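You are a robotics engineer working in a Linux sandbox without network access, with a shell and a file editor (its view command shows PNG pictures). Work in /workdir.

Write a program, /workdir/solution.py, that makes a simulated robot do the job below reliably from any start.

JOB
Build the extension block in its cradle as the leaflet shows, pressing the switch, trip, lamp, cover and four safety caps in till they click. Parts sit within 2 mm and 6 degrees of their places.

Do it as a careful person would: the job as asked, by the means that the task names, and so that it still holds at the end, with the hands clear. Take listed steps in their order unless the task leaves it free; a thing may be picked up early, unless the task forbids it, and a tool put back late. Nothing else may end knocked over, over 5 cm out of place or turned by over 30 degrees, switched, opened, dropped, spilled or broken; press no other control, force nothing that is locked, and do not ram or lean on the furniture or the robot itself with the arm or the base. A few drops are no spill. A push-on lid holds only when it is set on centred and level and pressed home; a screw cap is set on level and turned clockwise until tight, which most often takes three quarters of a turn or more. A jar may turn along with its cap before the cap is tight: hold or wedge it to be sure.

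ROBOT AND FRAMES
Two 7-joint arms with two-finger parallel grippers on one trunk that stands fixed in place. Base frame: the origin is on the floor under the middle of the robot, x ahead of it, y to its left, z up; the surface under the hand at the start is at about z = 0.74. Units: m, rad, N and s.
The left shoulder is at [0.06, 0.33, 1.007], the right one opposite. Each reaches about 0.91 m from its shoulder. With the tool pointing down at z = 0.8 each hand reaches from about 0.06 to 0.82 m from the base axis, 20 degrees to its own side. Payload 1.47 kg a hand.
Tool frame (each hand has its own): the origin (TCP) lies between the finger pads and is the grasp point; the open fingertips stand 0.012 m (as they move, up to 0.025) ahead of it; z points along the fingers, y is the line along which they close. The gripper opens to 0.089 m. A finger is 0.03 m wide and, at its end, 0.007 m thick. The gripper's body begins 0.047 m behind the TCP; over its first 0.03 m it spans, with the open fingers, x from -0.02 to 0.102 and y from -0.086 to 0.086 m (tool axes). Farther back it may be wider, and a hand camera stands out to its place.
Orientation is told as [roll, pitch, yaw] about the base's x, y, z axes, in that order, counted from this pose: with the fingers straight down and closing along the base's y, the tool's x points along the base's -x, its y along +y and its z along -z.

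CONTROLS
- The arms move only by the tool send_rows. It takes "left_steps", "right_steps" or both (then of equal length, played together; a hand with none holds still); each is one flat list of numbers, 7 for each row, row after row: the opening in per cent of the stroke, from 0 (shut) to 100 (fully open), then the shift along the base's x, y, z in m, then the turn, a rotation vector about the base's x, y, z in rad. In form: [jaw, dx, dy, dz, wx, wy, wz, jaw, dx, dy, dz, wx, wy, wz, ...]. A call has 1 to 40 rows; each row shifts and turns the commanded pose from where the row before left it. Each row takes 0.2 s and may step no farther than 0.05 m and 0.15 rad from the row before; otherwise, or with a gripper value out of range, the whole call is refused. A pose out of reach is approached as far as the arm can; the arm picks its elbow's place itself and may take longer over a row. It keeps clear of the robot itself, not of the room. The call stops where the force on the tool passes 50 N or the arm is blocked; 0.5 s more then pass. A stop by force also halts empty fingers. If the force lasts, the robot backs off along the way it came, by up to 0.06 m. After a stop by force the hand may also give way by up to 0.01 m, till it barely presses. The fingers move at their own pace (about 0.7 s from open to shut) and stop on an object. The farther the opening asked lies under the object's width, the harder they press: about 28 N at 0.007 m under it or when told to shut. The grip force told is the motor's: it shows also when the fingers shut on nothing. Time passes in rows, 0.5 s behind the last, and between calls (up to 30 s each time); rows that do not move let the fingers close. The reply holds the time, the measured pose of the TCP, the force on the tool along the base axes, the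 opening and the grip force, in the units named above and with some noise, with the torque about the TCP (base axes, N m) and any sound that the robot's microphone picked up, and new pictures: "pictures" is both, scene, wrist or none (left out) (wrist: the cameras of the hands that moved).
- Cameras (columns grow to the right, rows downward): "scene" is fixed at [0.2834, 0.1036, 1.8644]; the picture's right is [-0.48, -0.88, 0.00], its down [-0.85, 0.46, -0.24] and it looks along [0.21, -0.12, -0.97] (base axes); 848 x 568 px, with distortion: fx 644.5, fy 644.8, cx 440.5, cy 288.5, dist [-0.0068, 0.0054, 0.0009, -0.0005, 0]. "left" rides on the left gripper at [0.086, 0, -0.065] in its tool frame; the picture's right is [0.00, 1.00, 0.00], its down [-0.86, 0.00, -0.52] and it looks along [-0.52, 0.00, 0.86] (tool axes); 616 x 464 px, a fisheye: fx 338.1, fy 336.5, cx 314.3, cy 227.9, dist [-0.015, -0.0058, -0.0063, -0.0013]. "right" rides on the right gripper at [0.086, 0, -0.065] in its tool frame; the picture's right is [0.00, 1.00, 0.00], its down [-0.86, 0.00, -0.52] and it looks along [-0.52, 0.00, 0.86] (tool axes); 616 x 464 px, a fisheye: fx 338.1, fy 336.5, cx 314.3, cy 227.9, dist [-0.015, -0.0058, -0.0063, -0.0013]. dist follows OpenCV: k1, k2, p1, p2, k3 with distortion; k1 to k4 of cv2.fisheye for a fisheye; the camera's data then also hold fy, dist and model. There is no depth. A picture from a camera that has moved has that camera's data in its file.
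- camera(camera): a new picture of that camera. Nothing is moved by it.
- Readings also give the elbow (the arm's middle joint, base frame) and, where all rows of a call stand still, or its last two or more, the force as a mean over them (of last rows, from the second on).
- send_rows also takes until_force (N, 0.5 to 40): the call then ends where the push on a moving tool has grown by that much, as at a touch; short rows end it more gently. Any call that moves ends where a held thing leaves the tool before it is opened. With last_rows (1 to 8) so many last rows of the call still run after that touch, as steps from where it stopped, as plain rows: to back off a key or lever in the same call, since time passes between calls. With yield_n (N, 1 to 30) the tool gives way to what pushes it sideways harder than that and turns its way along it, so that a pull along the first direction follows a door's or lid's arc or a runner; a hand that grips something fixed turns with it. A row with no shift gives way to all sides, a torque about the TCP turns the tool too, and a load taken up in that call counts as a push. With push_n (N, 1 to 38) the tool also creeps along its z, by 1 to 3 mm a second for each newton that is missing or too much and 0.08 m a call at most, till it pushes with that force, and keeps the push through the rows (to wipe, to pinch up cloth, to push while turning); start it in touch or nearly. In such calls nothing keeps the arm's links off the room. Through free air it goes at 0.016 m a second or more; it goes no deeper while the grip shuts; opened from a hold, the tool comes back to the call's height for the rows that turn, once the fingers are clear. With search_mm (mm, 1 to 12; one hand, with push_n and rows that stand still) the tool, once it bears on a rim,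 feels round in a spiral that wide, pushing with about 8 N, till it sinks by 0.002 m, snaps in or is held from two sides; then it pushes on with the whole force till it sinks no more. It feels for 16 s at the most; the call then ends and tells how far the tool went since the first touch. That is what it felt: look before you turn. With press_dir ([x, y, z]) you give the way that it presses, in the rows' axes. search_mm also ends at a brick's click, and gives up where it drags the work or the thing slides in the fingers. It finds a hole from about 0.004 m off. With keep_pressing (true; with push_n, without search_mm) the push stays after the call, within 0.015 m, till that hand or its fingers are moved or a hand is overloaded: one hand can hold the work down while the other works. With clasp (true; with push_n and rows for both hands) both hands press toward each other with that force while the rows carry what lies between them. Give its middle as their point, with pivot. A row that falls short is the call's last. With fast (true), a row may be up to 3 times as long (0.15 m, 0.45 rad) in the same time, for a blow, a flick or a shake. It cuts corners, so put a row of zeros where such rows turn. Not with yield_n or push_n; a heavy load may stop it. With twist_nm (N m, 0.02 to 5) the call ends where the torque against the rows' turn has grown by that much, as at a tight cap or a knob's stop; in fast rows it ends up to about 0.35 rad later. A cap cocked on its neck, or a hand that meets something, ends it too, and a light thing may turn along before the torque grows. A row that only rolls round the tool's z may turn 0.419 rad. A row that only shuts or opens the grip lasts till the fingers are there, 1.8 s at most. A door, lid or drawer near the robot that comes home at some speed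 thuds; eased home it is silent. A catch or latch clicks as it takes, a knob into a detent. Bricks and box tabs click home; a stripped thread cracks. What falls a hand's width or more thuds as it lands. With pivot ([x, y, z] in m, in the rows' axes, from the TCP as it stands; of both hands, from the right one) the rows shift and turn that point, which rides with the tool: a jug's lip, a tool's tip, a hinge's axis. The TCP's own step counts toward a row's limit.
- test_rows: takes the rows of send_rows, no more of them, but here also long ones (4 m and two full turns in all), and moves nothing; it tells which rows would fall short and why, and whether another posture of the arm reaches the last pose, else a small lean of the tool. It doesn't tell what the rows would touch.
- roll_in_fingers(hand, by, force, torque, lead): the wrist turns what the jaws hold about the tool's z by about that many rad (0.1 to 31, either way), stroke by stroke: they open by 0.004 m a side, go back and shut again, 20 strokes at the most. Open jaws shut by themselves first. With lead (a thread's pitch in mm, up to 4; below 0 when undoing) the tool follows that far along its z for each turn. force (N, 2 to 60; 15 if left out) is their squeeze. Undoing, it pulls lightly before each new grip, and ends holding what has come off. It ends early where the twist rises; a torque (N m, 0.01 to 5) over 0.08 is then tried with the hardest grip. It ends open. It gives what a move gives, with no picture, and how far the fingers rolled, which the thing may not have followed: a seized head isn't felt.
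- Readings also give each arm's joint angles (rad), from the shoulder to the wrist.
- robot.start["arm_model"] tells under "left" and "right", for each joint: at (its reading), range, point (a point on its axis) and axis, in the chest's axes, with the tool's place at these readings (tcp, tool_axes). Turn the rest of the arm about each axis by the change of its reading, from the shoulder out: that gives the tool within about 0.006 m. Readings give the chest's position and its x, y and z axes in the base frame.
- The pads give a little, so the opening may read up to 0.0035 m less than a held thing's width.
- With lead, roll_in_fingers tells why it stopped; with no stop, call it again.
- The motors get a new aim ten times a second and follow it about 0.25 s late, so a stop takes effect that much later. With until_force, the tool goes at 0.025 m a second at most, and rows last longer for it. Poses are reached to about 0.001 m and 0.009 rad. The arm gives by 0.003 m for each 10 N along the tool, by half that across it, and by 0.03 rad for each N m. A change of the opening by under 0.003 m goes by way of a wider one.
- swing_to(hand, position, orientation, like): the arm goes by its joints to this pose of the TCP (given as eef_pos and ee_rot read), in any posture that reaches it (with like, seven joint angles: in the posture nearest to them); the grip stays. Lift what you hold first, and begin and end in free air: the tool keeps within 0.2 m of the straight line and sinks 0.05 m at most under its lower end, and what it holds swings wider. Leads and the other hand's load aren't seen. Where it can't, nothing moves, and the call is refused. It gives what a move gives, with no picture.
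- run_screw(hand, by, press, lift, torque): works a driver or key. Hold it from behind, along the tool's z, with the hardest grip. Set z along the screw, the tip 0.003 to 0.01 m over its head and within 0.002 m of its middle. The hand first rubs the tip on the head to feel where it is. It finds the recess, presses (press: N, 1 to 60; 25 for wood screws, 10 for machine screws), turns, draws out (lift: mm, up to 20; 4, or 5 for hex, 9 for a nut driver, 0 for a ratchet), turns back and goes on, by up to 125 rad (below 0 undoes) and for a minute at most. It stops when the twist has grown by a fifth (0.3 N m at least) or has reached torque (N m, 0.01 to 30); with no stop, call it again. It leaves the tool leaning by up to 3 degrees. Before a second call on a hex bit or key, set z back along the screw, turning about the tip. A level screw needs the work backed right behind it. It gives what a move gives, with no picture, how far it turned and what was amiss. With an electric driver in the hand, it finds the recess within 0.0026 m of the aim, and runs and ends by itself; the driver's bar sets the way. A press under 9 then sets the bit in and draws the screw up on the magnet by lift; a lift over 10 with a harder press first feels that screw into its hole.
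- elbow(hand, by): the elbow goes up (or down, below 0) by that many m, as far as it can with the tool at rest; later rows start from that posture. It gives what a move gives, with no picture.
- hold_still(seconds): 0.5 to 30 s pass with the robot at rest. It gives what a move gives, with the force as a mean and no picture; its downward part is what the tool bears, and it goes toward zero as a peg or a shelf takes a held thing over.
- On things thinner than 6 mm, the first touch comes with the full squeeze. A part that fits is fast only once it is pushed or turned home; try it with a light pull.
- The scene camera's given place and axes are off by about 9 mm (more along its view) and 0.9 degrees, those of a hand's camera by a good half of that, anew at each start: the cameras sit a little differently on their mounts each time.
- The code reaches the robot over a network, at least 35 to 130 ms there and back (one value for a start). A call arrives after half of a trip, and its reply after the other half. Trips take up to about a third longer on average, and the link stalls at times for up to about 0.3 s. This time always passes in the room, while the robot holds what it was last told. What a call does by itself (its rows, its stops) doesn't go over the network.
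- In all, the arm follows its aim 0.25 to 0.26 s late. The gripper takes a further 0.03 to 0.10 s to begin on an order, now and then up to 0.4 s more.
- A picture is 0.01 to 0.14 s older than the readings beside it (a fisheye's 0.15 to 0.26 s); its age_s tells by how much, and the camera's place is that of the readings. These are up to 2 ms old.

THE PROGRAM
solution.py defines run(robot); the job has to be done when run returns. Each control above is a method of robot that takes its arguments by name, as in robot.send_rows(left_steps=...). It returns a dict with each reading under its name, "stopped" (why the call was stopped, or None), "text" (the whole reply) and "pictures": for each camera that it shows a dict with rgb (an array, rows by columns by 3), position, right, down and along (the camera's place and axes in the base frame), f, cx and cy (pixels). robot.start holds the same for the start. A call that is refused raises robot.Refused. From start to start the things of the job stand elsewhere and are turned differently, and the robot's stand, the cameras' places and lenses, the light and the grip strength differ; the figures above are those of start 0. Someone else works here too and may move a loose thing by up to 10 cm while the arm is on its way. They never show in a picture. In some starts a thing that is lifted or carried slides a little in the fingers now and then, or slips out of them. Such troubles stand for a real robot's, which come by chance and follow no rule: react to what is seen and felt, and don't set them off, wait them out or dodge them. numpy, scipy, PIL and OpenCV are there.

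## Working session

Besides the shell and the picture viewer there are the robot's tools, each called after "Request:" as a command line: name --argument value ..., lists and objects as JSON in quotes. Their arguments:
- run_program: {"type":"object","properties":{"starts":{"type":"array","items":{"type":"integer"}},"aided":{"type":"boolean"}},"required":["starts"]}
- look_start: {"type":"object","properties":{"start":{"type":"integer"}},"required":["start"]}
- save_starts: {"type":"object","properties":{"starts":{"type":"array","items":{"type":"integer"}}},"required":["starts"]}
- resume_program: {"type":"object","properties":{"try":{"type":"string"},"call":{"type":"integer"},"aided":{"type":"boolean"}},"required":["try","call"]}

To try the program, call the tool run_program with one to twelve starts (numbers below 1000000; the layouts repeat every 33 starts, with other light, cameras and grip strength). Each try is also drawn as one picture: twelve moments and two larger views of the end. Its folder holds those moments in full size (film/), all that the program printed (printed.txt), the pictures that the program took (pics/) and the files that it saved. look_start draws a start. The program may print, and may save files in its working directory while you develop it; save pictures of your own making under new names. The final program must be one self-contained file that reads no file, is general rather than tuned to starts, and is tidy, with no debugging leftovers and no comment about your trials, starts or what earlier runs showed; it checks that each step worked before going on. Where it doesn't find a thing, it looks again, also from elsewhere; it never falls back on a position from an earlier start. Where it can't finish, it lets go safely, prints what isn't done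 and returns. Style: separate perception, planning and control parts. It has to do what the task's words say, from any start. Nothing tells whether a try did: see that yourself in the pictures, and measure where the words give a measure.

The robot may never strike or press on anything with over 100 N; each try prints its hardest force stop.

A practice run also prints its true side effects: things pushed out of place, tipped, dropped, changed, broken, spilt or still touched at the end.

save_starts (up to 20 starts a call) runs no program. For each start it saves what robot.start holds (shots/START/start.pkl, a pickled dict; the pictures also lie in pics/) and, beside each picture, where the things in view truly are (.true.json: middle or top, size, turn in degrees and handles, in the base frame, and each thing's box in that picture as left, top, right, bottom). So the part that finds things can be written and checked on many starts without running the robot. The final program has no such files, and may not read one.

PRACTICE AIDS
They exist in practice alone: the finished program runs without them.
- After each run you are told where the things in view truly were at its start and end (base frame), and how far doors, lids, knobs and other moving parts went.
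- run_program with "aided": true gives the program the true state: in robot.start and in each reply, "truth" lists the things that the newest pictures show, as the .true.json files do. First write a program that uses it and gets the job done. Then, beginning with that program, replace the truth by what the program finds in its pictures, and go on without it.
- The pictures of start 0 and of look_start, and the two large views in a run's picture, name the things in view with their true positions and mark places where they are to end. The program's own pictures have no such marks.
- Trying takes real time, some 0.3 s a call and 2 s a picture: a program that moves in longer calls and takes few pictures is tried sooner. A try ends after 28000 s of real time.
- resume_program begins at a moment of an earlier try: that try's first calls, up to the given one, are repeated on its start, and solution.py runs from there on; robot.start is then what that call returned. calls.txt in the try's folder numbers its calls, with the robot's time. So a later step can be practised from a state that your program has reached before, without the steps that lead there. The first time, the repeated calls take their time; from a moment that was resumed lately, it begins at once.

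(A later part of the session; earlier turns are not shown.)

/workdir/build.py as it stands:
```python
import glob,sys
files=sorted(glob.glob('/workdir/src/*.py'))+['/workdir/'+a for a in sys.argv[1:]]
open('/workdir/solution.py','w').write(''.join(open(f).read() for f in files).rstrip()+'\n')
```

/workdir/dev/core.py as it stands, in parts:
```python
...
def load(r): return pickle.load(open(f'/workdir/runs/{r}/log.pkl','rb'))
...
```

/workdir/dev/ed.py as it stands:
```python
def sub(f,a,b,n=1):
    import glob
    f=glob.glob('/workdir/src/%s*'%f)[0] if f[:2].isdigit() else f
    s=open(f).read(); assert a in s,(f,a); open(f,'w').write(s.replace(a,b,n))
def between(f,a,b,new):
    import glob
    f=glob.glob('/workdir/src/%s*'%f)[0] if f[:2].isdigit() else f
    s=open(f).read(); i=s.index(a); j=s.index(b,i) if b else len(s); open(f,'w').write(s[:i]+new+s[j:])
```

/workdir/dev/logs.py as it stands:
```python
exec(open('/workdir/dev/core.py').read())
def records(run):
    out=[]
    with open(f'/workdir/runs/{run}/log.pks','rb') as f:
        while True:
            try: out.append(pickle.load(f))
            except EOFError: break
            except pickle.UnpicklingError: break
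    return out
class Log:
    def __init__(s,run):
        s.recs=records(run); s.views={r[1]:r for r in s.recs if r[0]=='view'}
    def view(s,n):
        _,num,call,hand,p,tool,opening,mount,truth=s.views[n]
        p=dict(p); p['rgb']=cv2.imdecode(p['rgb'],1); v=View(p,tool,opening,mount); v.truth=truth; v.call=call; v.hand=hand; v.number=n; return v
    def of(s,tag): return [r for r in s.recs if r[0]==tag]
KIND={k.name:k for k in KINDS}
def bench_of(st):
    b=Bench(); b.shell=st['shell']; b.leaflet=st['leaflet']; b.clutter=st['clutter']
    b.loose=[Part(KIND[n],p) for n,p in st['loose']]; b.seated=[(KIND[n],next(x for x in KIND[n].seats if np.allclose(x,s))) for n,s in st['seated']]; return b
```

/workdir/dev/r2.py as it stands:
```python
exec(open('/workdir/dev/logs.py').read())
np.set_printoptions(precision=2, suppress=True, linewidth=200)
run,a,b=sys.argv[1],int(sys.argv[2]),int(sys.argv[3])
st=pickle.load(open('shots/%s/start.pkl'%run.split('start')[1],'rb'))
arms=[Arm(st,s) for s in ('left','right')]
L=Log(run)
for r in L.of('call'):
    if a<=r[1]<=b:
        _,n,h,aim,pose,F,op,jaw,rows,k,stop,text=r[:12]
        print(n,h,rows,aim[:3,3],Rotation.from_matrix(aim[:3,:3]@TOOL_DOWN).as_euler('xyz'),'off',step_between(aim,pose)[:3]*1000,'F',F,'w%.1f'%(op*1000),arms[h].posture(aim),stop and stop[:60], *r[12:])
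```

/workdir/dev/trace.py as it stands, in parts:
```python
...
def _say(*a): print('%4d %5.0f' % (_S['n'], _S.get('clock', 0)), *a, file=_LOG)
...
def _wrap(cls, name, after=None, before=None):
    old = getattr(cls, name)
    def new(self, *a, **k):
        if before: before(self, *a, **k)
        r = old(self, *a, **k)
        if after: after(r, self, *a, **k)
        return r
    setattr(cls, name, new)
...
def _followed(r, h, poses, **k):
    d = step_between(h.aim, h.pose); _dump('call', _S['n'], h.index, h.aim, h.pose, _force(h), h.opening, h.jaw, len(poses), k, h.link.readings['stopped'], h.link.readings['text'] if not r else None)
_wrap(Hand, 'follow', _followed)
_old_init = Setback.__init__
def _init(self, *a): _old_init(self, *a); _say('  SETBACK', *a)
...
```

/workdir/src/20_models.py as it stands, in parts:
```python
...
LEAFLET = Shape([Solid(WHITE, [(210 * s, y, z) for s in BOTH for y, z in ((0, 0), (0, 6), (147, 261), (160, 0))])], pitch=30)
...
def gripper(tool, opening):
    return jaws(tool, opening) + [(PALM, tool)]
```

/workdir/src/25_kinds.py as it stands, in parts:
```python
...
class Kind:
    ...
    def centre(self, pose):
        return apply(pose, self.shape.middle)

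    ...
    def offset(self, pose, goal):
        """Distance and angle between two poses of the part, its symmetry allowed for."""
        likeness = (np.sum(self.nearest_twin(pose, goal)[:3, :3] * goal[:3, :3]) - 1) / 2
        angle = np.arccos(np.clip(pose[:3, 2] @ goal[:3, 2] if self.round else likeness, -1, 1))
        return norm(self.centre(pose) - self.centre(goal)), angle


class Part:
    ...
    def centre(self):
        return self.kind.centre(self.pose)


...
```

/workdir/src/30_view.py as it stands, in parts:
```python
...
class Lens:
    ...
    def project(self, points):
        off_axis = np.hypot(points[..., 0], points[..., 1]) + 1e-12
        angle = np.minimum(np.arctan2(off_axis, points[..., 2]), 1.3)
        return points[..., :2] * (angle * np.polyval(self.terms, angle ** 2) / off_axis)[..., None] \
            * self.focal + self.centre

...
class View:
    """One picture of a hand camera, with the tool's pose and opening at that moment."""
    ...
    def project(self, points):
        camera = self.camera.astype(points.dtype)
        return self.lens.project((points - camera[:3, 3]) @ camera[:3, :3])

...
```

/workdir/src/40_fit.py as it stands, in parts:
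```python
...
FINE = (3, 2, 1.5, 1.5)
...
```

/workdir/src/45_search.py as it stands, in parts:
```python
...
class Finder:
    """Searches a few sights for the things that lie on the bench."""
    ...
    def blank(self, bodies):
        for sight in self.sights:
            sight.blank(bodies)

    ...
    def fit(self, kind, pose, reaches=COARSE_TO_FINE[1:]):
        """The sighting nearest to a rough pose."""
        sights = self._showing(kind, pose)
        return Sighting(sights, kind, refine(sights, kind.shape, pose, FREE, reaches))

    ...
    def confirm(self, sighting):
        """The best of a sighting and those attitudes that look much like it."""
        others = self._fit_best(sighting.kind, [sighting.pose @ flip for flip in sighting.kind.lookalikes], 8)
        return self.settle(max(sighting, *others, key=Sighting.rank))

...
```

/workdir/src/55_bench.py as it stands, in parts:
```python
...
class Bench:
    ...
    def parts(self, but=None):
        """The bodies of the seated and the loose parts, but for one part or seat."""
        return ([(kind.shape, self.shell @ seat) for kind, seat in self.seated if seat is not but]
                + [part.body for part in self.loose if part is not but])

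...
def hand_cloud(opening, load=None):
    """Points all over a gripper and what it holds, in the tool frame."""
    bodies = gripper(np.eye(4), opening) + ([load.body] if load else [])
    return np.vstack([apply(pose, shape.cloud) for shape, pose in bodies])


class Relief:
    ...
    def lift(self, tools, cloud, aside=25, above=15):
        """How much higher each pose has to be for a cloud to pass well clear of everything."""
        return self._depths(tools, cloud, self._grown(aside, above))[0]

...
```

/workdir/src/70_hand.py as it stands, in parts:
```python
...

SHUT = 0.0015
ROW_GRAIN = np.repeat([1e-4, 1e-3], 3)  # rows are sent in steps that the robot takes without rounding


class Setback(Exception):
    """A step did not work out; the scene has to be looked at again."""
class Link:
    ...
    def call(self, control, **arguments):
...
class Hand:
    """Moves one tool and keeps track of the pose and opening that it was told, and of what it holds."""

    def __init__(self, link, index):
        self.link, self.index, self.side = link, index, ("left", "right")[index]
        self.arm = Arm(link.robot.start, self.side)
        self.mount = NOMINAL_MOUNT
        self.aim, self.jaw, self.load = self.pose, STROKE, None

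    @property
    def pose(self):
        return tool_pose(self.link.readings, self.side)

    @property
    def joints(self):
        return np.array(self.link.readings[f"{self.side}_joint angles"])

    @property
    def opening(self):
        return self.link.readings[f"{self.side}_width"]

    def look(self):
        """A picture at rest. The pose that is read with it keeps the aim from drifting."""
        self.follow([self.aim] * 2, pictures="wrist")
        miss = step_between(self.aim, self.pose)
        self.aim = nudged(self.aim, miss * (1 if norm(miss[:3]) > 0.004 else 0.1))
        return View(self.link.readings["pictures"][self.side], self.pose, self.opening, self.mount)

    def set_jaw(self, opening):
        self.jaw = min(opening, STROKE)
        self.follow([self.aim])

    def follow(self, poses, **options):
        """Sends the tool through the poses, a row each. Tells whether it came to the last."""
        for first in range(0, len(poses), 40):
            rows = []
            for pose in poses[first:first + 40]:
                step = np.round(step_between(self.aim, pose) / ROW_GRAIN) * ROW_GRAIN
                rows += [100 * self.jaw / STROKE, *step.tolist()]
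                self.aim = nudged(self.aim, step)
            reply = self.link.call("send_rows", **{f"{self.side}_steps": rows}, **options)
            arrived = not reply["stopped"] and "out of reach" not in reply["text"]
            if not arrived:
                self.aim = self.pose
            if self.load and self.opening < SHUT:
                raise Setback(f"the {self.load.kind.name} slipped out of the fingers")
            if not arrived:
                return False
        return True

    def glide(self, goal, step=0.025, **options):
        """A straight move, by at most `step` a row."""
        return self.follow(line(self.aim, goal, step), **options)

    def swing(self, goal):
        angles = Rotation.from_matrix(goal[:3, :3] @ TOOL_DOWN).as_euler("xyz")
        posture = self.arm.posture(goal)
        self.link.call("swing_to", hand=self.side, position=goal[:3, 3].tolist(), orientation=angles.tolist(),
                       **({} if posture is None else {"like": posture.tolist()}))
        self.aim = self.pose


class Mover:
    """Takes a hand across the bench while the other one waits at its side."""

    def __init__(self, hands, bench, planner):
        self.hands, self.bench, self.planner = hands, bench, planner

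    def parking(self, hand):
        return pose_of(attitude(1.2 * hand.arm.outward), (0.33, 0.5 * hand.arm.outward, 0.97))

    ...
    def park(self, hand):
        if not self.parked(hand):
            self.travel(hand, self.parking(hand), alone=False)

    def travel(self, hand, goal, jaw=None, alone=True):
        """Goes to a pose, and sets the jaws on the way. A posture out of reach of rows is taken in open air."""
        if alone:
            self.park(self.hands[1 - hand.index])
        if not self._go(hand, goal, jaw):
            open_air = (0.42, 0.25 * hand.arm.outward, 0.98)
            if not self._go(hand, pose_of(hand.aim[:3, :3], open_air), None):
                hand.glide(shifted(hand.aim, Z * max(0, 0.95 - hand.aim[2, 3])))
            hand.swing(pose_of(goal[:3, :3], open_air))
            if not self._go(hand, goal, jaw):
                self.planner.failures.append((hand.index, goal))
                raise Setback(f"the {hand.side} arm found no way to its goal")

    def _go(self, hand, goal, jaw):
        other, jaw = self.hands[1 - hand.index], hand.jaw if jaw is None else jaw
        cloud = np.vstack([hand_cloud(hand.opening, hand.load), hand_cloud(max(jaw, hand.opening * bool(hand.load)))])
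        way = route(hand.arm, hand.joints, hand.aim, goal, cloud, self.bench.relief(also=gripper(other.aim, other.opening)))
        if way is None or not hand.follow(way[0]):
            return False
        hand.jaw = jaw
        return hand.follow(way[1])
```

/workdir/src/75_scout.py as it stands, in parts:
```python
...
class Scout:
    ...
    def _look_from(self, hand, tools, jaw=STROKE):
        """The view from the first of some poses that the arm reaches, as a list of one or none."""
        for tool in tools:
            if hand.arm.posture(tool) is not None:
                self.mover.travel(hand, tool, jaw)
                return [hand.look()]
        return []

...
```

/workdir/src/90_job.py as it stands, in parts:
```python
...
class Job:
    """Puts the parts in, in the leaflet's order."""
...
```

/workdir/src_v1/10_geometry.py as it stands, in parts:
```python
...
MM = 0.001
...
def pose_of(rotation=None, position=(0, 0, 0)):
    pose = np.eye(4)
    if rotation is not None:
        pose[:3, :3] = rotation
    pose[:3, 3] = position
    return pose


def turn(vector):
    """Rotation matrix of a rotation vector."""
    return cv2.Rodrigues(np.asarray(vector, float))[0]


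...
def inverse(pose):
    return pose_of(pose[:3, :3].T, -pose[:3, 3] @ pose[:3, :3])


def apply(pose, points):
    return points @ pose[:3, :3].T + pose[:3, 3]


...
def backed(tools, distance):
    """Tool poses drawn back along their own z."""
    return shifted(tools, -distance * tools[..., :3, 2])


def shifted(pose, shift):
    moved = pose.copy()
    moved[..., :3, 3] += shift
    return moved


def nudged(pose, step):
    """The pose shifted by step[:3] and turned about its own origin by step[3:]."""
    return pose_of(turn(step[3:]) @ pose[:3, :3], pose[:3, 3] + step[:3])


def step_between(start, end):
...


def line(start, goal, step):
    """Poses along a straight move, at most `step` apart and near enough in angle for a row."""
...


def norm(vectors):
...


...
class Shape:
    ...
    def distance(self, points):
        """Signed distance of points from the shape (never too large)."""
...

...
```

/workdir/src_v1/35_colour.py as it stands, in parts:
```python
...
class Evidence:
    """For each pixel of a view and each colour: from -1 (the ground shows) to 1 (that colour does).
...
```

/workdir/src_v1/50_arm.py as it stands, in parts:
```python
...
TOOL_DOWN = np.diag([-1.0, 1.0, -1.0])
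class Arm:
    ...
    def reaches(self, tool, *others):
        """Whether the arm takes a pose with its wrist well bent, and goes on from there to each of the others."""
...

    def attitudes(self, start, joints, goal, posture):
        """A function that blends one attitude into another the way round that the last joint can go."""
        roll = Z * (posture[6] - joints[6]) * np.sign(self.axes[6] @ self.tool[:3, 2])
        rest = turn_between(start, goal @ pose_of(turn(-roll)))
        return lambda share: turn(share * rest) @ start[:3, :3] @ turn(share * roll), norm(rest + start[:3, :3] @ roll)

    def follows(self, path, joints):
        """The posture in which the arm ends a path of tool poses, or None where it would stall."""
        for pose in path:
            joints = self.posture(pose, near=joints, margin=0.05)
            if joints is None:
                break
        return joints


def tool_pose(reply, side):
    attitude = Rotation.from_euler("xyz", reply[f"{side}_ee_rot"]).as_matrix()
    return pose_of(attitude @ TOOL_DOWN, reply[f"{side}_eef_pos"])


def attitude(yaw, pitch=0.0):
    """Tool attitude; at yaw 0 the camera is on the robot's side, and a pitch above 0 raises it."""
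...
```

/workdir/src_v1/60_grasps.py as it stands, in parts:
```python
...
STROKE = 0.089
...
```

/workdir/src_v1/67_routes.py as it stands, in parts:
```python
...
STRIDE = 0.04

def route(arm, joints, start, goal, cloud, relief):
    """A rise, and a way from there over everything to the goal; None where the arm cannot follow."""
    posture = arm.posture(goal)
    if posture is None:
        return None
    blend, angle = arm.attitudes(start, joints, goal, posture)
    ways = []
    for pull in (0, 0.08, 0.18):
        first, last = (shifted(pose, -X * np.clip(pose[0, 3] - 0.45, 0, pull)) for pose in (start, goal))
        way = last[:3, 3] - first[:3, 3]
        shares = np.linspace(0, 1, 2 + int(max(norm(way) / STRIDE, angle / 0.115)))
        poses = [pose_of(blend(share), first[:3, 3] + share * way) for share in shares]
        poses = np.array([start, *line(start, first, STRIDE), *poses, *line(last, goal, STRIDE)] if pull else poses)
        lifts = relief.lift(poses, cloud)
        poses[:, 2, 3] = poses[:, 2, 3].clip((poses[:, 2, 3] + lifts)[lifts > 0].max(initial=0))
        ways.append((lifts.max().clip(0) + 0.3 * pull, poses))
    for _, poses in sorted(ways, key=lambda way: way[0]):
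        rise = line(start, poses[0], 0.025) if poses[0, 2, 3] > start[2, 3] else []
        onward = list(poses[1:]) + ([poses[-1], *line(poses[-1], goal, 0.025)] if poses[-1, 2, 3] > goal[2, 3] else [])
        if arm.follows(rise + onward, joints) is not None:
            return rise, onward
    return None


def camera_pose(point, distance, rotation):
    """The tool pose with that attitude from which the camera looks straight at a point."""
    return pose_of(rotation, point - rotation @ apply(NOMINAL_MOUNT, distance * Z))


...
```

```bash
cd /workdir; cp -r src src_v2; cat > /tmp/e.py <<'E'
exec(open('/workdir/dev/ed.py').read())
between('67','def route(','def camera_pose','''def routes(arm, joints, start, goal, cloud, relief):
    """Ways over everything to a goal, the best first: each a rise, and the poses from there on."""
    posture = arm.posture(goal, margin=-0.2)
    if posture is None:
        return
    blend, angle = arm.attitudes(start, joints, goal, posture)
    ways = []
    for pull in (0, 0.08, 0.18):
        first, last = (shifted(pose, -X * np.clip(pose[0, 3] - 0.45, 0, pull)) for pose in (start, goal))
        way = last[:3, 3] - first[:3, 3]
        shares = np.linspace(0, 1, 2 + int(max(norm(way) / STRIDE, angle / 0.115)))
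        poses = [pose_of(blend(share), first[:3, 3] + share * way) for share in shares]
        poses = np.array([start, *line(start, first, STRIDE), *poses, *line(last, goal, STRIDE)] if pull else poses)
        lifts = relief.lift(poses, cloud)
        poses[:, 2, 3] = poses[:, 2, 3].clip((poses[:, 2, 3] + lifts)[lifts > 0].max(initial=0))
        ways.append((lifts.max().clip(0) + 0.3 * pull, poses))
    for _, poses in sorted(ways, key=lambda way: way[0]):
        rise = line(start, poses[0], 0.025) if poses[0, 2, 3] > start[2, 3] else []
        yield rise, list(poses[1:]) + ([poses[-1], *line(poses[-1], goal, 0.025)] if poses[-1, 2, 3] > goal[2, 3] else [])


''')
between('50','    def follows(','\ndef tool_pose','')
sub('50','''        return lambda share: turn(share * rest) @ start[:3, :3] @ turn(share * roll), norm(rest + start[:3, :3] @ roll)

''','''        return lambda share: turn(share * rest) @ start[:3, :3] @ turn(share * roll), norm(rest + start[:3, :3] @ roll)

''')
between('70','    def look(self):','    def set_jaw','''    @property
    def wound_up(self):
        """Whether the arm has drifted into a posture with little room left in its joints."""
        return np.abs(self.joints[[0, 2, 4]]).max() > 2

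    def look(self):
        self.follow([self.aim] * 2, pictures="wrist")
        return View(self.link.readings["pictures"][self.side], self.pose, self.opening, self.mount)

''')
between('70','    def follow(','    def glide','''    def _rows(self, poses):
        """The argument that takes the tool through some poses, and the aims on the way."""
        rows, aims = [], [self.aim]
        for pose in poses:
            step = np.round(step_between(aims[-1], pose) / ROW_GRAIN) * ROW_GRAIN
            rows += [100 * self.jaw / STROKE, *step.tolist()]
            aims.append(nudged(aims[-1], step))
        return {f"{self.side}_steps": rows}, aims

    def can_follow(self, poses):
        rows = self._rows(poses[::-math.ceil(len(poses) / MOST_ROWS)][::-1])[0]
        return "short" not in self.link.robot.test_rows(**rows)["text"]

    def follow(self, poses, **options):
        """Sends the tool through the poses, a row each. Tells whether it came to the last."""
        for first in range(0, len(poses), MOST_ROWS):
            rows, aims = self._rows(poses[first:first + MOST_ROWS])
            reply = self.link.call("send_rows", **rows, **options)
            arrived = not reply["stopped"] and "out of reach" not in reply["text"]
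            self.aim = aims[-1] if arrived else self.pose
            if "row's line" in str(reply["stopped"]):
                way = [pose for start, end in itertools.pairwise(aims) for pose in line(start, end, ROW_GRAIN[0])]
                self.aim = way[np.argmin(norm(np.array(way)[:, :3, 3] - self.aim[:3, 3]))]
            if self.load and self.opening < SHUT:
                raise Setback(f"the {self.load.kind.name} slipped out of the fingers")
            if not arrived:
                return False
        return True

''')
between('70','    def swing(','class Mover','''    def swing(self, goal):
        """Goes to a pose by the joints, into the plainest posture. Tells whether the robot found a way."""
        angles = Rotation.from_matrix(goal[:3, :3] @ TOOL_DOWN).as_euler("xyz")
        try:
            reply = self.link.call("swing_to", hand=self.side, position=goal[:3, 3].tolist(),
                                   orientation=angles.tolist(), like=self.arm.posture(goal).tolist())
        except Setback:
            return False
        self.aim = self.pose if reply["stopped"] else goal
        return not reply["stopped"]


''')
between('70','    def travel(',None,'''    def travel(self, hand, goal, jaw=None, alone=True):
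        if not self.reach(hand, goal, jaw, alone):
            self.planner.failures.append((hand.index, goal))
            raise Setback(f"the {hand.side} arm found no way to its goal")

    def reach(self, hand, goal, jaw=None, alone=True):
        """Goes to a pose and sets the jaws on the way. Tells whether it got there."""
        if alone:
            self.park(self.hands[1 - hand.index])
        if not hand.wound_up and self._go(hand, goal, jaw) and not hand.wound_up:
            return True
        self._unwind(hand)
        return self._go(hand, goal, jaw)

    def _unwind(self, hand):
        """Takes the arm to an easy posture in open air."""
        places = OPEN_AIR * (1, hand.arm.outward, 1)
        for place in places:
            if not self._go(hand, pose_of(hand.aim[:3, :3], place)):
                hand.glide(shifted(hand.aim, Z * max(0, place[2] - hand.aim[2, 3])))
            if any(hand.swing(pose_of(attitude(np.pi), end)) for end in places):
                return

    def _go(self, hand, goal, jaw=None):
        other, jaw = self.hands[1 - hand.index], hand.jaw if jaw is None else jaw
        cloud = np.vstack([hand_cloud(hand.opening, hand.load), hand_cloud(max(jaw, hand.opening * bool(hand.load)))])
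        relief = self.bench.relief(also=gripper(other.aim, other.opening))
        for rise, onward in routes(hand.arm, hand.joints, hand.aim, goal, cloud, relief):
            if hand.can_follow(rise + onward):
                if not hand.follow(rise):
                    break
                hand.jaw = jaw
                return hand.follow(onward)
        return False


''')
sub('70','SHUT = 0.0015\n','SHUT = 0.0015\nMOST_ROWS = 40\nOPEN_AIR = np.array([(0.5, 0.3, 0.94), (0.52, 0.3, 1.02), (0.43, 0.33, 0.92)])\n')
sub('75','''            if hand.arm.posture(tool) is not None:
                self.mover.travel(hand, tool, jaw)
                return [hand.look()]''','''            if hand.arm.posture(tool) is not None and self.mover.reach(hand, tool, jaw):
                return [hand.look()]''')
sub('dev/trace.py',"h.link.readings['text'] if not r else None)","h.link.readings['text'] if not r else None, h.joints)")
sub('dev/trace.py',"_old_init = ","_wrap(Mover, '_unwind', lambda r, m, h: _say('  unwound', h.side, h.joints), lambda m, h: _say('  unwind', h.side, h.joints))\n_old_init = ")
E
python /tmp/e.py; cat > dev/x_acc.py <<'E'


def run(robot):
    import time
    np.set_printoptions(precision=2, suppress=True, linewidth=200)
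    job = Job(robot); L, R = job.hands
    out = open('trace.txt', 'w', buffering=1)
    def rep(tag, h, goal=None):
        d = step_between(h.aim if goal is None else goal, h.pose)
        print(tag, *np.round(d * 1000, 2), *h.joints, file=out)
    old = Mover._unwind
    def unwind(m, h):
        print('#unwind', h.joints, file=out); old(m, h); print('#unwound', h.joints, file=out)
    Mover._unwind = unwind
    rng = np.random.default_rng(5)
    for k in range(45):
        goal = pose_of(attitude(rng.uniform(-0.8, 4.5), rng.uniform(-0.3, 0.3)), (rng.uniform(0.42, 0.68), rng.uniform(-0.15, 0.3), rng.uniform(0.87, 0.89)))
        if not L.arm.reaches(goal): continue
        t = time.time()
        if not job.mover.reach(L, goal, 0.05): print('#noway', file=out); continue
        rep('travel', L)
        L.follow([L.aim] * 2); rep('still', L)
        end = backed(goal, -0.035); v = k % 3
        if v == 0:
            L.glide(end, 0.005, until_force=5); rep('A', L)
            L.glide(shifted(L.aim, end[:3, 3] - L.pose[:3, 3])); rep('Acorr', L, end)
        if v == 1:
            L.follow([backed(end, d * MM) for d in (30, 25, 20, 15, 10, 6, 3.5, 2, 1, 0.5, 0.2, 0)], until_force=5); rep('B', L)
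            L.glide(shifted(L.aim, end[:3, 3] - L.pose[:3, 3])); rep('Bcorr', L, end)
        if v == 2:
            L.glide(backed(end, 0.01), 0.005, until_force=5); rep('C0', L)
            L.glide(shifted(end, L.aim[:3, 3] - L.pose[:3, 3]), 0.005, until_force=5); rep('C', L, end)
        L.glide(goal, 0.012)
        if k % 2: job.mover.park(L); rep('park', L)
    for like in ([2.9, -0.3, -2.6, 1.9, -0.3, 1.3, 2.8], [0.3, 0.3, 0, 1.9, 3.0, -1.2, 0.2]):
        try:
            job.link.call('swing_to', hand='left', position=[0.53, 0.24, 0.93], orientation=[0, 0.26, -0.8], like=like); L.aim = L.pose
            print('#flipped', L.joints, file=out)
            print('#reach', job.mover.reach(L, pose_of(attitude(2.6, 0.26), (0.54, -0.07, 0.87))), L.joints, file=out)
        except Setback as e: print('#', e, file=out)
E
python build.py dev/x_acc.py; python -c "import solution"
```

```text
(no output)
```

Request:
run_program --starts '[1,10]' --aided true

```text
start 1: the program ran to its end; ended at 516 s after 296 calls; force stops 0; side effects: none; picture: runs/019_start1/film.png
truly, at the start (base frame, m): brass contact rail middle [0.709, 0.202, 0.756], turned 156.0 degrees; brass contact rail middle [0.759, -0.188, 0.747], turned 89.0 degrees; white terminal block middle [0.768, 0.125, 0.747], turned -29.0 degrees; grey cord entry middle [0.426, -0.03, 0.749], turned 124.0 degrees; grey outlet insert middle [0.653, 0.064, 0.764], turned -32.0 degrees; grey outlet insert middle [0.509, -0.079, 0.755], turned 178.0 degrees; grey outlet insert middle [0.646, 0.335, 0.755], turned 55.0 degrees; grey outlet insert middle [0.499, 0.078, 0.759], turned -91.0 degrees; red rocker switch middle [0.511, 0.364, 0.756], turned 87.0 degrees; black overload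 trip middle [0.573, 0.115, 0.765], turned -144.0 degrees; green pilot lamp middle [0.561, 0.291, 0.765], turned 10.0 degrees; white block cover middle [0.7, -0.315, 0.757], turned -90.0 degrees; orange safety cap middle [0.459, -0.168, 0.753], turned -92.0 degrees; orange safety cap middle [0.473, -0.455, 0.753], turned 12.0 degrees; orange safety cap middle [0.601, -0.325, 0.762], turned 35.0 degrees; orange safety cap middle [0.459, -0.337, 0.753], turned 88.0 degrees
truly, at the end (base frame, m): brass contact rail middle [0.709, 0.202, 0.756], turned 156.0 degrees; brass contact rail middle [0.759, -0.188, 0.747], turned 89.0 degrees; white terminal block middle [0.768, 0.125, 0.747], turned -29.0 degrees; grey cord entry middle [0.426, -0.03, 0.749], turned 124.0 degrees; grey outlet insert middle [0.715, 0.005, 0.764], turned -39.0 degrees; grey outlet insert middle [0.509, -0.079, 0.755], turned 178.0 degrees; grey outlet insert middle [0.646, 0.335, 0.755], turned 55.0 degrees; grey outlet insert middle [0.499, 0.078, 0.759], turned -91.0 degrees; red rocker switch middle [0.511, 0.364, 0.756], turned 87.0 degrees; black overload trip middle [0.573, 0.115, 0.765], turned -144.0 degrees; green pilot lamp middle [0.561, 0.291, 0.765], turned 10.0 degrees; white block cover middle [0.7, -0.315, 0.757], turned -90.0 degrees; orange safety cap middle [0.459, -0.168, 0.753], turned -92.0 degrees; orange safety cap middle [0.473, -0.455, 0.753], turned 12.0 degrees; orange safety cap middle [0.601, -0.325, 0.762], turned 35.0 degrees; orange safety cap middle [0.459, -0.337, 0.753], turned 88.0 degrees

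start 10: the program ran to its end; ended at 541 s after 302 calls; force stops 0; side effects: none; picture: runs/019_start10/film.png
truly, at the start (base frame, m): brass contact rail middle [0.603, -0.125, 0.756], turned -90.0 degrees; brass contact rail middle [0.645, -0.125, 0.756], turned -90.0 degrees; white terminal block middle [0.511, 0.204, 0.756], turned 133.0 degrees; grey cord entry middle [0.677, -0.105, 0.758], turned -135.0 degrees; grey outlet insert middle [0.532, 0.15, 0.764], turned -113.0 degrees; grey outlet insert middle [0.601, 0.04, 0.764], turned -118.0 degrees; grey outlet insert middle [0.755, 0.091, 0.755], turned 134.0 degrees; grey outlet insert middle [0.72, -0.05, 0.755], turned -21.0 degrees; red rocker switch middle [0.684, 0.063, 0.765], turned 26.0 degrees; black overload trip middle [0.426, -0.009, 0.748], turned 106.0 degrees; green pilot lamp middle [0.531, 0.239, 0.765], turned -59.0 degrees; white block cover middle [0.651, -0.426, 0.757], turned 110.0 degrees; orange safety cap middle [0.421, -0.41, 0.753], turned 41.0 degrees; orange safety cap middle [0.688, -0.18, 0.762], turned 61.0 degrees; orange safety cap middle [0.452, -0.206, 0.753], turned -76.0 degrees; orange safety cap middle [0.401, -0.138, 0.753], turned -180.0 degrees
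truly, at the end (base frame, m): brass contact rail middle [0.603, -0.125, 0.756], turned -90.0 degrees; brass contact rail middle [0.645, -0.125, 0.756], turned -90.0 degrees; white terminal block middle [0.511, 0.204, 0.756], turned 133.0 degrees; grey cord entry middle [0.677, -0.105, 0.758], turned -135.0 degrees; grey outlet insert middle [0.532, 0.15, 0.764], turned -113.0 degrees; grey outlet insert middle [0.601, 0.04, 0.764], turned -118.0 degrees; grey outlet insert middle [0.755, 0.091, 0.755], turned 134.0 degrees; grey outlet insert middle [0.72, -0.05, 0.755], turned -21.0 degrees; red rocker switch middle [0.684, 0.063, 0.765], turned 26.0 degrees; black overload trip middle [0.426, -0.009, 0.748], turned 106.0 degrees; green pilot lamp middle [0.531, 0.239, 0.765], turned -59.0 degrees; white block cover middle [0.651, -0.426, 0.757], turned 110.0 degrees; orange safety cap middle [0.421, -0.41, 0.753], turned 41.0 degrees; orange safety cap middle [0.688, -0.18, 0.762], turned 61.0 degrees; orange safety cap middle [0.452, -0.206, 0.753], turned -76.0 degrees; orange safety cap middle [0.401, -0.138, 0.753], turned -180.0 degrees
```

```bash
cd /workdir; cat > /tmp/s.py <<'E'
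import numpy as np,collections
np.set_printoptions(precision=2, suppress=True, linewidth=200)
for s in (1,10):
    d=collections.defaultdict(list)
    for l in open(f'/workdir/runs/019_start{s}/trace.txt'):
        if l[0]=='#': print(l.strip()); continue
        w=l.split(); d[w[0]].append([float(x) for x in w[1:]])
    for k,v in d.items():
        v=np.array(v); print(s,k,len(v),'rms',np.sqrt((v[:,:3]**2).mean(0)),'mean',v[:,:3].mean(0),'max %.1f'%np.linalg.norm(v[:,:3],axis=1).max(),'rot %.1f'%np.sqrt((v[:,3:6]**2).sum(1).mean()))
    print(np.array(d['park'])[:,[6,8]].T)
E
python /tmp/s.py
```

```text
#unwind [-1.54 -0.52  2.03  1.94  0.75  0.99 -1.43]
#unwound [-0.01 -0.07  0.07  2.2   0.    1.01  0.07]
#unwind [ 2.09 -0.67 -1.48  2.32 -1.08  1.1  -1.38]
#unwound [ 0.11 -0.06 -0.04  2.19 -0.01  1.02  0.07]
#flipped [ 2.78 -0.3  -2.45  1.82 -0.31  1.34  2.78]
#unwind [ 2.78 -0.3  -2.45  1.82 -0.31  1.34  2.78]
#unwound [ 0.12 -0.06 -0.04  2.19 -0.    1.02  0.07]
#reach True [ 0.51  0.46  0.21  1.8  -0.23  0.64  0.31]
#flipped [-0.07  0.95  0.81  1.02  2.45 -1.65 -0.2 ]
#unwind [-0.07  0.95  0.81  1.02  2.45 -1.65 -0.2 ]
#unwound [-0.03 -0.07  0.1   2.2   0.01  1.01  0.06]
#reach True [ 0.48  0.47  0.25  1.8  -0.26  0.65  0.35]
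1 travel 39 rms [0.93 1.32 1.34] mean [ 0.32 -0.11 -0.01] max 4.4 rot 4.6
1 still 39 rms [0.92 1.43 1.3 ] mean [ 0.15 -0.13 -0.03] max 5.1 rot 4.1
1 A 14 rms [0.74 0.57 0.58] mean [ 0.05  0.04 -0.05] max 1.6 rot 3.8
1 Acorr 14 rms [0.41 0.58 0.58] mean [ 0.03 -0.23  0.11] max 1.4 rot 3.8
1 B 12 rms [0.59 0.57 0.61] mean [ 0.32 -0.17  0.22] max 1.8 rot 3.8
1 Bcorr 12 rms [0.52 0.39 0.6 ] mean [ 0.11  0.15 -0.05] max 1.5 rot 3.7
1 park 19 rms [1.64 1.56 1.58] mean [-0.25 -0.36  0.22] max 5.3 rot 4.6
1 C0 13 rms [0.65 0.72 0.63] mean [-0.08 -0.02  0.1 ] max 1.8 rot 4.6
1 C 13 rms [0.97 0.83 0.49] mean [0.09 0.07 0.27] max 2.0 rot 4.6
[[-0.51 -0.33 -0.37 -0.96  0.06  0.04 -0.02  0.59  0.68  0.35 -0.04  0.38  0.32  0.33  0.61  0.87 -0.07 -0.56  0.1 ]
 [-0.04 -0.2  -0.16  0.34 -0.54 -0.52 -0.46 -0.89 -0.92 -0.75 -0.46 -0.77 -0.73 -0.74 -0.9  -0.96 -0.43 -0.01 -0.56]]
#unwind [ 3.01 -0.86 -2.21  1.42 -0.79  0.97  0.31]
#unwound [ 0.06 -0.06  0.01  2.19  0.    1.01  0.07]
#unwind [-2.07 -1.04  1.99  1.19  0.98  1.5   0.65]
#unwound [ 0.06 -0.07  0.01  2.19  0.    1.01  0.07]
#unwind [ 2.67 -0.77 -2.12  1.55 -0.81  1.42 -0.55]
#unwound [ 0.09 -0.07 -0.02  2.2   0.    1.01  0.07]
#flipped [ 2.78 -0.3  -2.46  1.82 -0.31  1.34  2.78]
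#unwind [ 2.78 -0.3  -2.46  1.82 -0.31  1.34  2.78]
#unwound [ 0.09 -0.06 -0.02  2.19 -0.    1.02  0.07]
#reach True [ 0.49  0.46  0.23  1.81 -0.24  0.64  0.33]
#flipped [-0.07  0.94  0.79  1.02  2.46 -1.65 -0.2 ]
#unwind [-0.07  0.94  0.79  1.02  2.46 -1.65 -0.2 ]
#unwound [ 0.02 -0.07  0.05  2.2   0.01  1.01  0.06]
#reach True [ 0.47  0.46  0.26  1.81 -0.25  0.65  0.33]
10 travel 39 rms [0.79 0.82 0.89] mean [-0.05  0.11  0.01] max 3.0 rot 4.7
10 still 39 rms [0.88 0.74 0.93] mean [-0.28 -0.05 -0.1 ] max 3.3 rot 4.3
10 A 14 rms [0.42 0.34 0.41] mean [-0.02  0.08 -0.11] max 0.9 rot 4.5
10 Acorr 14 rms [0.66 0.46 0.49] mean [ 0.27 -0.    0.2 ] max 1.4 rot 4.6
10 B 12 rms [0.42 0.41 0.36] mean [-0.12  0.13 -0.06] max 1.0 rot 3.9
10 Bcorr 12 rms [0.46 0.41 0.49] mean [ 0.06 -0.01 -0.03] max 1.3 rot 3.9
10 park 19 rms [0.91 1.33 1.06] mean [-0.25  0.31 -0.36] max 3.8 rot 5.1
10 C0 13 rms [0.6  0.52 0.45] mean [-0.31  0.09 -0.02] max 1.3 rot 4.1
10 C 13 rms [0.56 0.94 0.42] mean [ 0.2  -0.24 -0.16] max 2.0 rot 4.0
[[ 0.15  0.3   0.3  -0.04  0.11  0.11  0.04  0.67  0.76 -0.74 -0.95 -1.03 -0.15 -0.03  0.3   0.56  0.57  0.2   0.81]
 [-0.6  -0.72 -0.72 -0.45 -0.57 -0.57 -0.52 -0.92 -0.94  0.15  0.33  0.41 -0.36 -0.45 -0.72 -0.88 -0.88 -0.64 -0.95]]
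```

```bash
cd /workdir; cat dev/core.py | head -40; cat > dev/a6.py <<'E'
exec(open('/workdir/dev/logs.py').read())
np.set_printoptions(precision=1, suppress=True, linewidth=200)
L=Log(sys.argv[1]); ims=[]
for first in map(int,sys.argv[2:]):
    rec=[r for r in L.of('identify') if r[1][0]==first][0]
    b=bench_of(rec[5]); kind=KIND[rec[2]]; part=min((p for p in b.loose if p.kind is kind),key=lambda p:norm(p.centre-kind.centre(rec[4]))); part.pose=rec[4]
    vs=[L.view(n) for n in (*rec[1],rec[1][-1]+1)]
    F=lambda vs:Finder([Evidence(v,b.shell) for v in vs],b.shell)
    f=F(vs); f.blank([(LEAFLET,b.leaflet),*b.parts(but=part)])
    s=f.confirm(f.fit(kind,part.pose,FINE)); l=Finder(f.sights[2:],b.shell).fit(kind,s.pose,FINE)
    print(first,kind.offset(s.pose,part.pose),'last f%.2f r%.2f s%.2f seen %.0f'%(l.fill,l.rim,l.sharp,l.seen))
    for v in vs[1:]:
        c=v.project(part.centre[None])[0].astype(int).clip(70,(545,393)); ims.append(cv2.resize(v.rgb[c[1]-70:c[1]+70,c[0]-70:c[0]+70],None,fx=2,fy=2))
cv2.imwrite('v/a6.png',np.hstack(ims)[...,::-1])
E
python dev/a6.py 017_start21 29 41; sed -n '/^ 113/,/^ 13[0-9]/p' runs/017_start21/trace.txt | cut -c1-150 | head
```

```text
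import glob,sys,os,pickle,time
os.environ.setdefault('OMP_NUM_THREADS','1'); os.environ.setdefault('OPENBLAS_NUM_THREADS','1')
for _f in sorted(glob.glob('/workdir/src/*.py')): exec(compile(open(_f).read(),_f,'exec'))
np.set_printoptions(precision=3,suppress=True,linewidth=200)
_R0=np.diag([-1.,1,-1])
def toolpose(last,h): return pose_of(Rotation.from_euler('xyz',last[h+'_ee_rot']).as_matrix()@_R0,last[h+'_eef_pos'])
def campose(p):
    M=np.array([p['right'],p['down'],p['along']]).T
    u,_,vt=np.linalg.svd(M); return pose_of(u@vt,p['position'])
def load(r): return pickle.load(open(f'/workdir/runs/{r}/log.pkl','rb'))
def mkview(e,mount=NOMINAL_MOUNT,mode='tool'):
    tag,h,o,last=e; p=o['pictures'][h]
    T=toolpose(last,h) if mode=='tool' else campose(p)@inverse(NOMINAL_MOUNT)
    v=View(p,T,last[h+'_width'],mount); v.tag=tag; v.hand=h; v.truth=o.get('truth'); v.last=last; v.pic=p
    return v
def overlay(view,bodies,S=4,pad=15,box=None,gamma=0.7,block=True,res=False):
    P=[];ED=[]
    for sh,po in bodies:
        e=Edges(view,sh,po,([b for b in view.fingers() if sh is not FINGER]+[b for b in bodies if b[1] is not po]) if block else ()); e.locate(po); P.append(e.pixels); ED.append(e)
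    A=np.vstack(P)
    if box is None:
        if len(A)==0: return np.zeros((10,10,3),np.uint8)
        lo=np.maximum(A.min(0)-pad,0).astype(int); hi=np.minimum(A.max(0)+pad,view.lens.size).astype(int)
    else: lo=np.array(box[:2]); hi=np.array(box[2:])
    im=view.rgb[lo[1]:hi[1],lo[0]:hi[0],::-1]
    im=cv2.resize((255*(im/255.)**gamma).astype(np.uint8),None,fx=S,fy=S,interpolation=cv2.INTER_CUBIC)
    for k,e in enumerate(ED):
        for q,a in zip(e.pixels,e.along):
            u=(q-lo+0.5)*S-0.5; d=a*S*0.5
            cv2.line(im,tuple(((u-d)*16).astype(int)),tuple(((u+d)*16).astype(int)),[(0,0,255),(255,0,255),(0,255,255),(0,255,0)][k%4],1,cv2.LINE_AA,4)
    return np.ascontiguousarray(im[::-1,::-1])
def tile(ims,out,W=1900):
    rows=[];cur=[];w=0
    for i in ims:
        i=i[:,:W]
        if w+i.shape[1]>W and cur: rows.append(cur);cur=[];w=0
        cur.append(i);w+=i.shape[1]
    rows.append(cur)
    R=[]
    for r in rows:
29 (np.float64(8.166942761759562e-05), np.float64(0.0004177694727614126)) last f0.10 r0.33 s0.73 seen 2722
41 (np.float64(8.653447756136613e-05), np.float64(0.0036388187554063146)) last f0.08 r0.42 s0.74 seen 2681
 113   326   SETBACK the terminal block does not lie as it seemed to
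 113   326 == terminal block [-113.    0.] cpu 141
 117   337   seen [44, 45] [494.0 237.1 756.4] err[-0.   0.1  0.4] tilt 0/0 f0.54 r0.66 s0.68
 117   337   plan 5.9 L t15 cy tip[5, 0, 11] -> L t15 cy tip[5, 0, 11] SEAT
 119   343   recheck [-0.1 -0.   0. ] err[-0.1  0.   0.5] tilt 0/0
 121   347   seized w24.1/24.0 miss [ 0.2  0.2 -0.2]
 124   355   held [47] [ 0.2 -0.  -0.6] [-0.  -1.5  0.1] f0.49 r0.80 s0.63 err[ 0.1  0.3 -0.1] tilt 1/0 prior err[ 0.1 -0.  -0.6] tilt 0/0
 124   355   block [47] [-0.5  0. ] yaw -1.8 n 411 share 0.61
 126   360    ? stopped in row 7 (left hand): the force on the tool changed by as much as was asked; the commanded pose now li
 126   360   sink 5 left 0.6 [0.8 0.2]
```

View /workdir/v/a6.png

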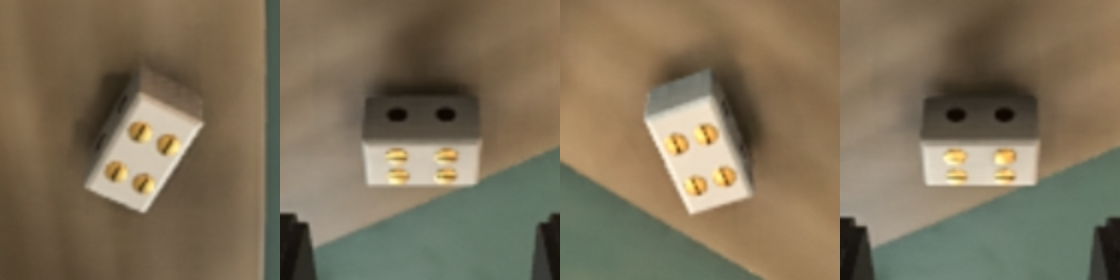

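```bash
cd /workdir; cat > dev/a7.py <<'E'
exec(open('/workdir/dev/logs.py').read())
np.set_printoptions(precision=2, suppress=True, linewidth=200)
rng=np.random.default_rng(0); P,A=[],[]
for run in sys.argv[1:]:
    L=Log(run)
    for rec in L.of('identify'):
        if rec[4] is None or rec[1][-1]+1 not in L.views: continue
        b=bench_of(rec[5]); kind=KIND[rec[2]]; part=min((p for p in b.loose if p.kind is kind),key=lambda p:norm(p.centre-kind.centre(rec[4]))); part.pose=rec[4]
        v=L.view(rec[1][-1]+1)
        if kind.shape.distance(apply(inverse(part.pose),backed(v.tool,-0.045)[None,:3,3]))[0]>0.015: continue
        f=Finder([Evidence(v,b.shell)],b.shell); f.blank([(LEAFLET,b.leaflet),*b.parts(but=part)])
        s=f.fit(kind,part.pose,FINE); P.append((s.fill,s.rim,s.sharp,s.trust,kind.offset(s.pose,part.pose)[0]*1000))
        if s.rim+s.sharp<1.15: print(run,v.number,kind.name,np.array(P[-1]))
        if kind.shape.size[0]<0.05:
            a=rng.uniform(0,6.28); s=f.fit(kind,shifted(part.pose,0.045*np.array([np.cos(a),np.sin(a),0])),FINE); A.append((s.fill,s.rim,s.sharp,s.trust,0))
P,A=np.array(P),np.array(A)
for n,x in (('present',P),('absent',A)): print(n,len(x),'\n',np.percentile(np.c_[x,x[:,1]+x[:,2]],[0,2,10,50,90,98,100],axis=0).T)
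E
python dev/a7.py $(cd runs; ls -d 017*)
```

```text
017_start1 21 contact rail [0.43 0.36 0.33 0.79 2.  ]
017_start21 31 terminal block [0.1  0.33 0.73 0.66 0.88]
017_start21 34 terminal block [0.05 0.34 0.66 0.32 1.98]
017_start21 37 terminal block [0.06 0.37 0.73 0.4  1.45]
017_start21 40 terminal block [0.06 0.37 0.72 0.41 1.57]
017_start21 46 terminal block [0.13 0.37 0.75 0.82 0.97]
present 134 
 [[0.05 0.08 0.43 0.77 0.96 0.98 0.98]
 [0.33 0.36 0.62 0.82 0.91 0.94 0.96]
 [0.33 0.58 0.68 0.76 0.83 0.87 0.88]
 [0.32 0.51 1.31 1.77 1.95 2.02 2.12]
 [0.08 0.23 0.41 1.   2.88 4.49 5.59]
 [0.69 1.08 1.31 1.58 1.7  1.74 1.83]]
absent 109 
 [[-1.17 -1.15 -1.04 -0.99 -0.89  0.    0.  ]
 [ 0.    0.    0.    0.    0.03  0.12  0.19]
 [ 0.    0.    0.    0.06  0.16  0.19  0.22]
 [-7.79 -7.64 -6.92 -6.58 -5.93  0.    0.  ]
 [ 0.    0.    0.    0.    0.    0.    0.  ]
 [ 0.    0.    0.    0.07  0.18  0.25  0.28]]
```

```bash
cd /workdir; sed -n '/^ 134 /,/^ 23[0-9]/p' runs/017_start9/trace.txt | grep -v "block \[\|heard\|seat \[\| ? stop" | cut -c1-200 | head -50
```

```text
 134   370   audit []
 134   370   search terminal block
 142   397   seen [49, 50] None
 142   397   SETBACK the terminal block is not where it was
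 142   397   search terminal block
 150   422   seen [53, 54] None
 150   422   SETBACK the terminal block is not where it was
 150   422   search terminal block
 158   448   seen [57, 58] [665.3 191.7 755.1] err[-0.7  0.7 -0.9] tilt 88/90 f0.72 r0.74 s0.62
 158   448   plan 14.2 L t3 cy tip[3, 0, -5] HANDOVER -> R t30 cx tip[0, 10, 14] SEAT
 160   467   recheck [0.  0.1 0.1] err[-0.6  0.8 -0.8] tilt 88/90
 162   471   seized w23.9/24.0 miss [-0.4 -0.2  0.1]
 168   489   held [60, 61] [ 0.3 -0.  -0. ] [ 0.1  0.7 -0. ] f0.06 r0.05 s0.57 err[ 1.  -1.9  0.1] tilt 58/58 prior err[ 1.2 -2.   0.2] tilt 57/58
 170   493   seized w13.9/14.3 miss [0.1 0.5 0.6]
 175   509   held [62] [0.3 0.  0.3] [-0.1 -0.6  0.3] f0.32 r0.30 s0.42 err[ 0.4 -0.6  0.9] tilt 0/2 prior err[ 0.5 -0.6  1.3] tilt 0/2
 177   514   sink 5 left 2.9 [ 0.4 -0.8]
 180   517   sink 5 left 2.8 [ 0.9 -0.3]
 183   521   sink 5 left 2.9 [-1.   0.5]
 186   524   sink 5 left 2.9 [-0.3  0.5]
 189   528   sink 5 left 2.8 [ 0.5 -0.7]
 192   531   sink 5 left 2.8 [-1.1 -1.2]
 195   535   sink 5 left 2.7 [-1.2 -0.2]
 198   538   sink 5 left 2.8 [-0.1  0.3]
 201   542   sink 5 left 2.9 [1.1 0.4]
 203   544   SETBACK the terminal block did not go into its seat
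 207   558   held [63] [-0.2 -0.1  4.2] [-0.1 -1.8 -0.1] f0.35 r0.63 s0.48 err[-0.2  1.2 -0.6] tilt 2/1 prior err[-0.3 -1.1  2.9] tilt 0/1
 209   562   sink 3 left -0.3 [0.4 0.6]
 221   594   audit []
 225   605   seen [68, 69] [444.9 -60.7 747.0] err[-0.1  0.3  0. ] tilt 0/0 f0.68 r0.85 s0.73
 225   605   plan 5.9 L t15 cy tip[-5, 0, 11] -> L t15 cy tip[-5, 0, 11] SEAT
 227   616   recheck [ 0.1 -0.   0.1] err[-0.   0.2  0.1] tilt 0/0
 229   620   seized w23.9/24.0 miss [0.  0.7 0.2]
 233   633   held [71] [-0.4 -0.1  0.1] [ 0.2  2.3 -0.3] f0.69 r0.72 s0.62 err[-0.2  0.3 -0.8] tilt 2/1 prior err[-0.1  0.6 -0.8] tilt 0/1
```

```bash
cd /workdir; python dev/r2.py 017_start0 179 183 | cut -c1-200; cat > dev/a8.py <<'E'
exec(open('/workdir/dev/logs.py').read())
L=Log(sys.argv[1]); ims=[L.view(int(n)).rgb[::-1,::-1,::-1] for n in sys.argv[2:]]
cv2.imwrite('v/a8.png',np.hstack(ims))
E
python dev/a8.py 017_start0 50 52 53; python - <<'E'
import json
for s in (0,17,31,7,14,28,5,22):
    t=json.load(open(f'/workdir/shots/{s}/pics/000_scene.true.json')) 
    t=t if isinstance(t,list) else t.get('things',t)
    print(s,[(x['name'][:18],x['centre'],x['yaw'],x['tilt']) for x in t if 'rail' in x['name'] and x['tilt']>3 or 'shell' in x['name'] or 'leaflet' in x['name']])
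E
```

```text
179 1 2 [ 0.72 -0.13  0.8 ] [-0.    0.52 -1.77] off [-0.17  1.88  1.94] F [-0.6  0.1  0.1] w14.9 [ 0.04  0.84  0.2   1.41  0.5   0.78 -1.56] None
180 1 9 [ 0.72 -0.11  0.77] [-0.    0.52 -1.77] off [ 0.64 -0.01  1.65] F [ 0.5  0.7 -0.2] w14.9 [ 0.06  0.92  0.21  1.36  0.48  0.73 -1.55] None
181 1 1 [ 0.72 -0.11  0.77] [-0.    0.52 -1.77] off [ 1.14 -0.71  3.05] F [ 0.9 -1.   2.9] w0.0 [ 0.06  0.92  0.21  1.36  0.48  0.73 -1.55] None
182 1 1 [ 0.72 -0.11  0.77] [-0.    0.52 -1.77] off [ 0.14 -0.31  2.45] F [0.3 0.  3.3] w14.6 [ 0.06  0.92  0.21  1.36  0.48  0.73 -1.55] None
183 1 4 [ 0.72 -0.13  0.8 ] [-0.    0.52 -1.77] off [-0.46 -0.41  0.95] F [ 0.  -0.4  0.1] w14.6 [ 0.04  0.84  0.2   1.41  0.5   0.78 -1.56] None
0 [('brass contact rail', [0.403, 0.041, 0.752], -179.0, 4), ('brass contact rail', [0.726, -0.108, 0.743], 79.0, 80)]
17 [('brass contact rail', [0.449, 0.094, 0.743], -98.0, 80)]
31 [('brass contact rail', [0.721, 0.047, 0.743], -94.0, 80)]
7 [('brass contact rail', [0.722, 0.242, 0.747], 79.0, 90)]
14 [('brass contact rail', [0.769, 0.002, 0.748], 75.0, 94)]
28 [('brass contact rail', [0.728, 0.028, 0.746], 104.0, 90)]
5 [('brass contact rail', [0.408, 0.184, 0.753], -178.0, 4)]
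22 [('brass contact rail', [0.476, 0.028, 0.752], 51.0, 6)]
```

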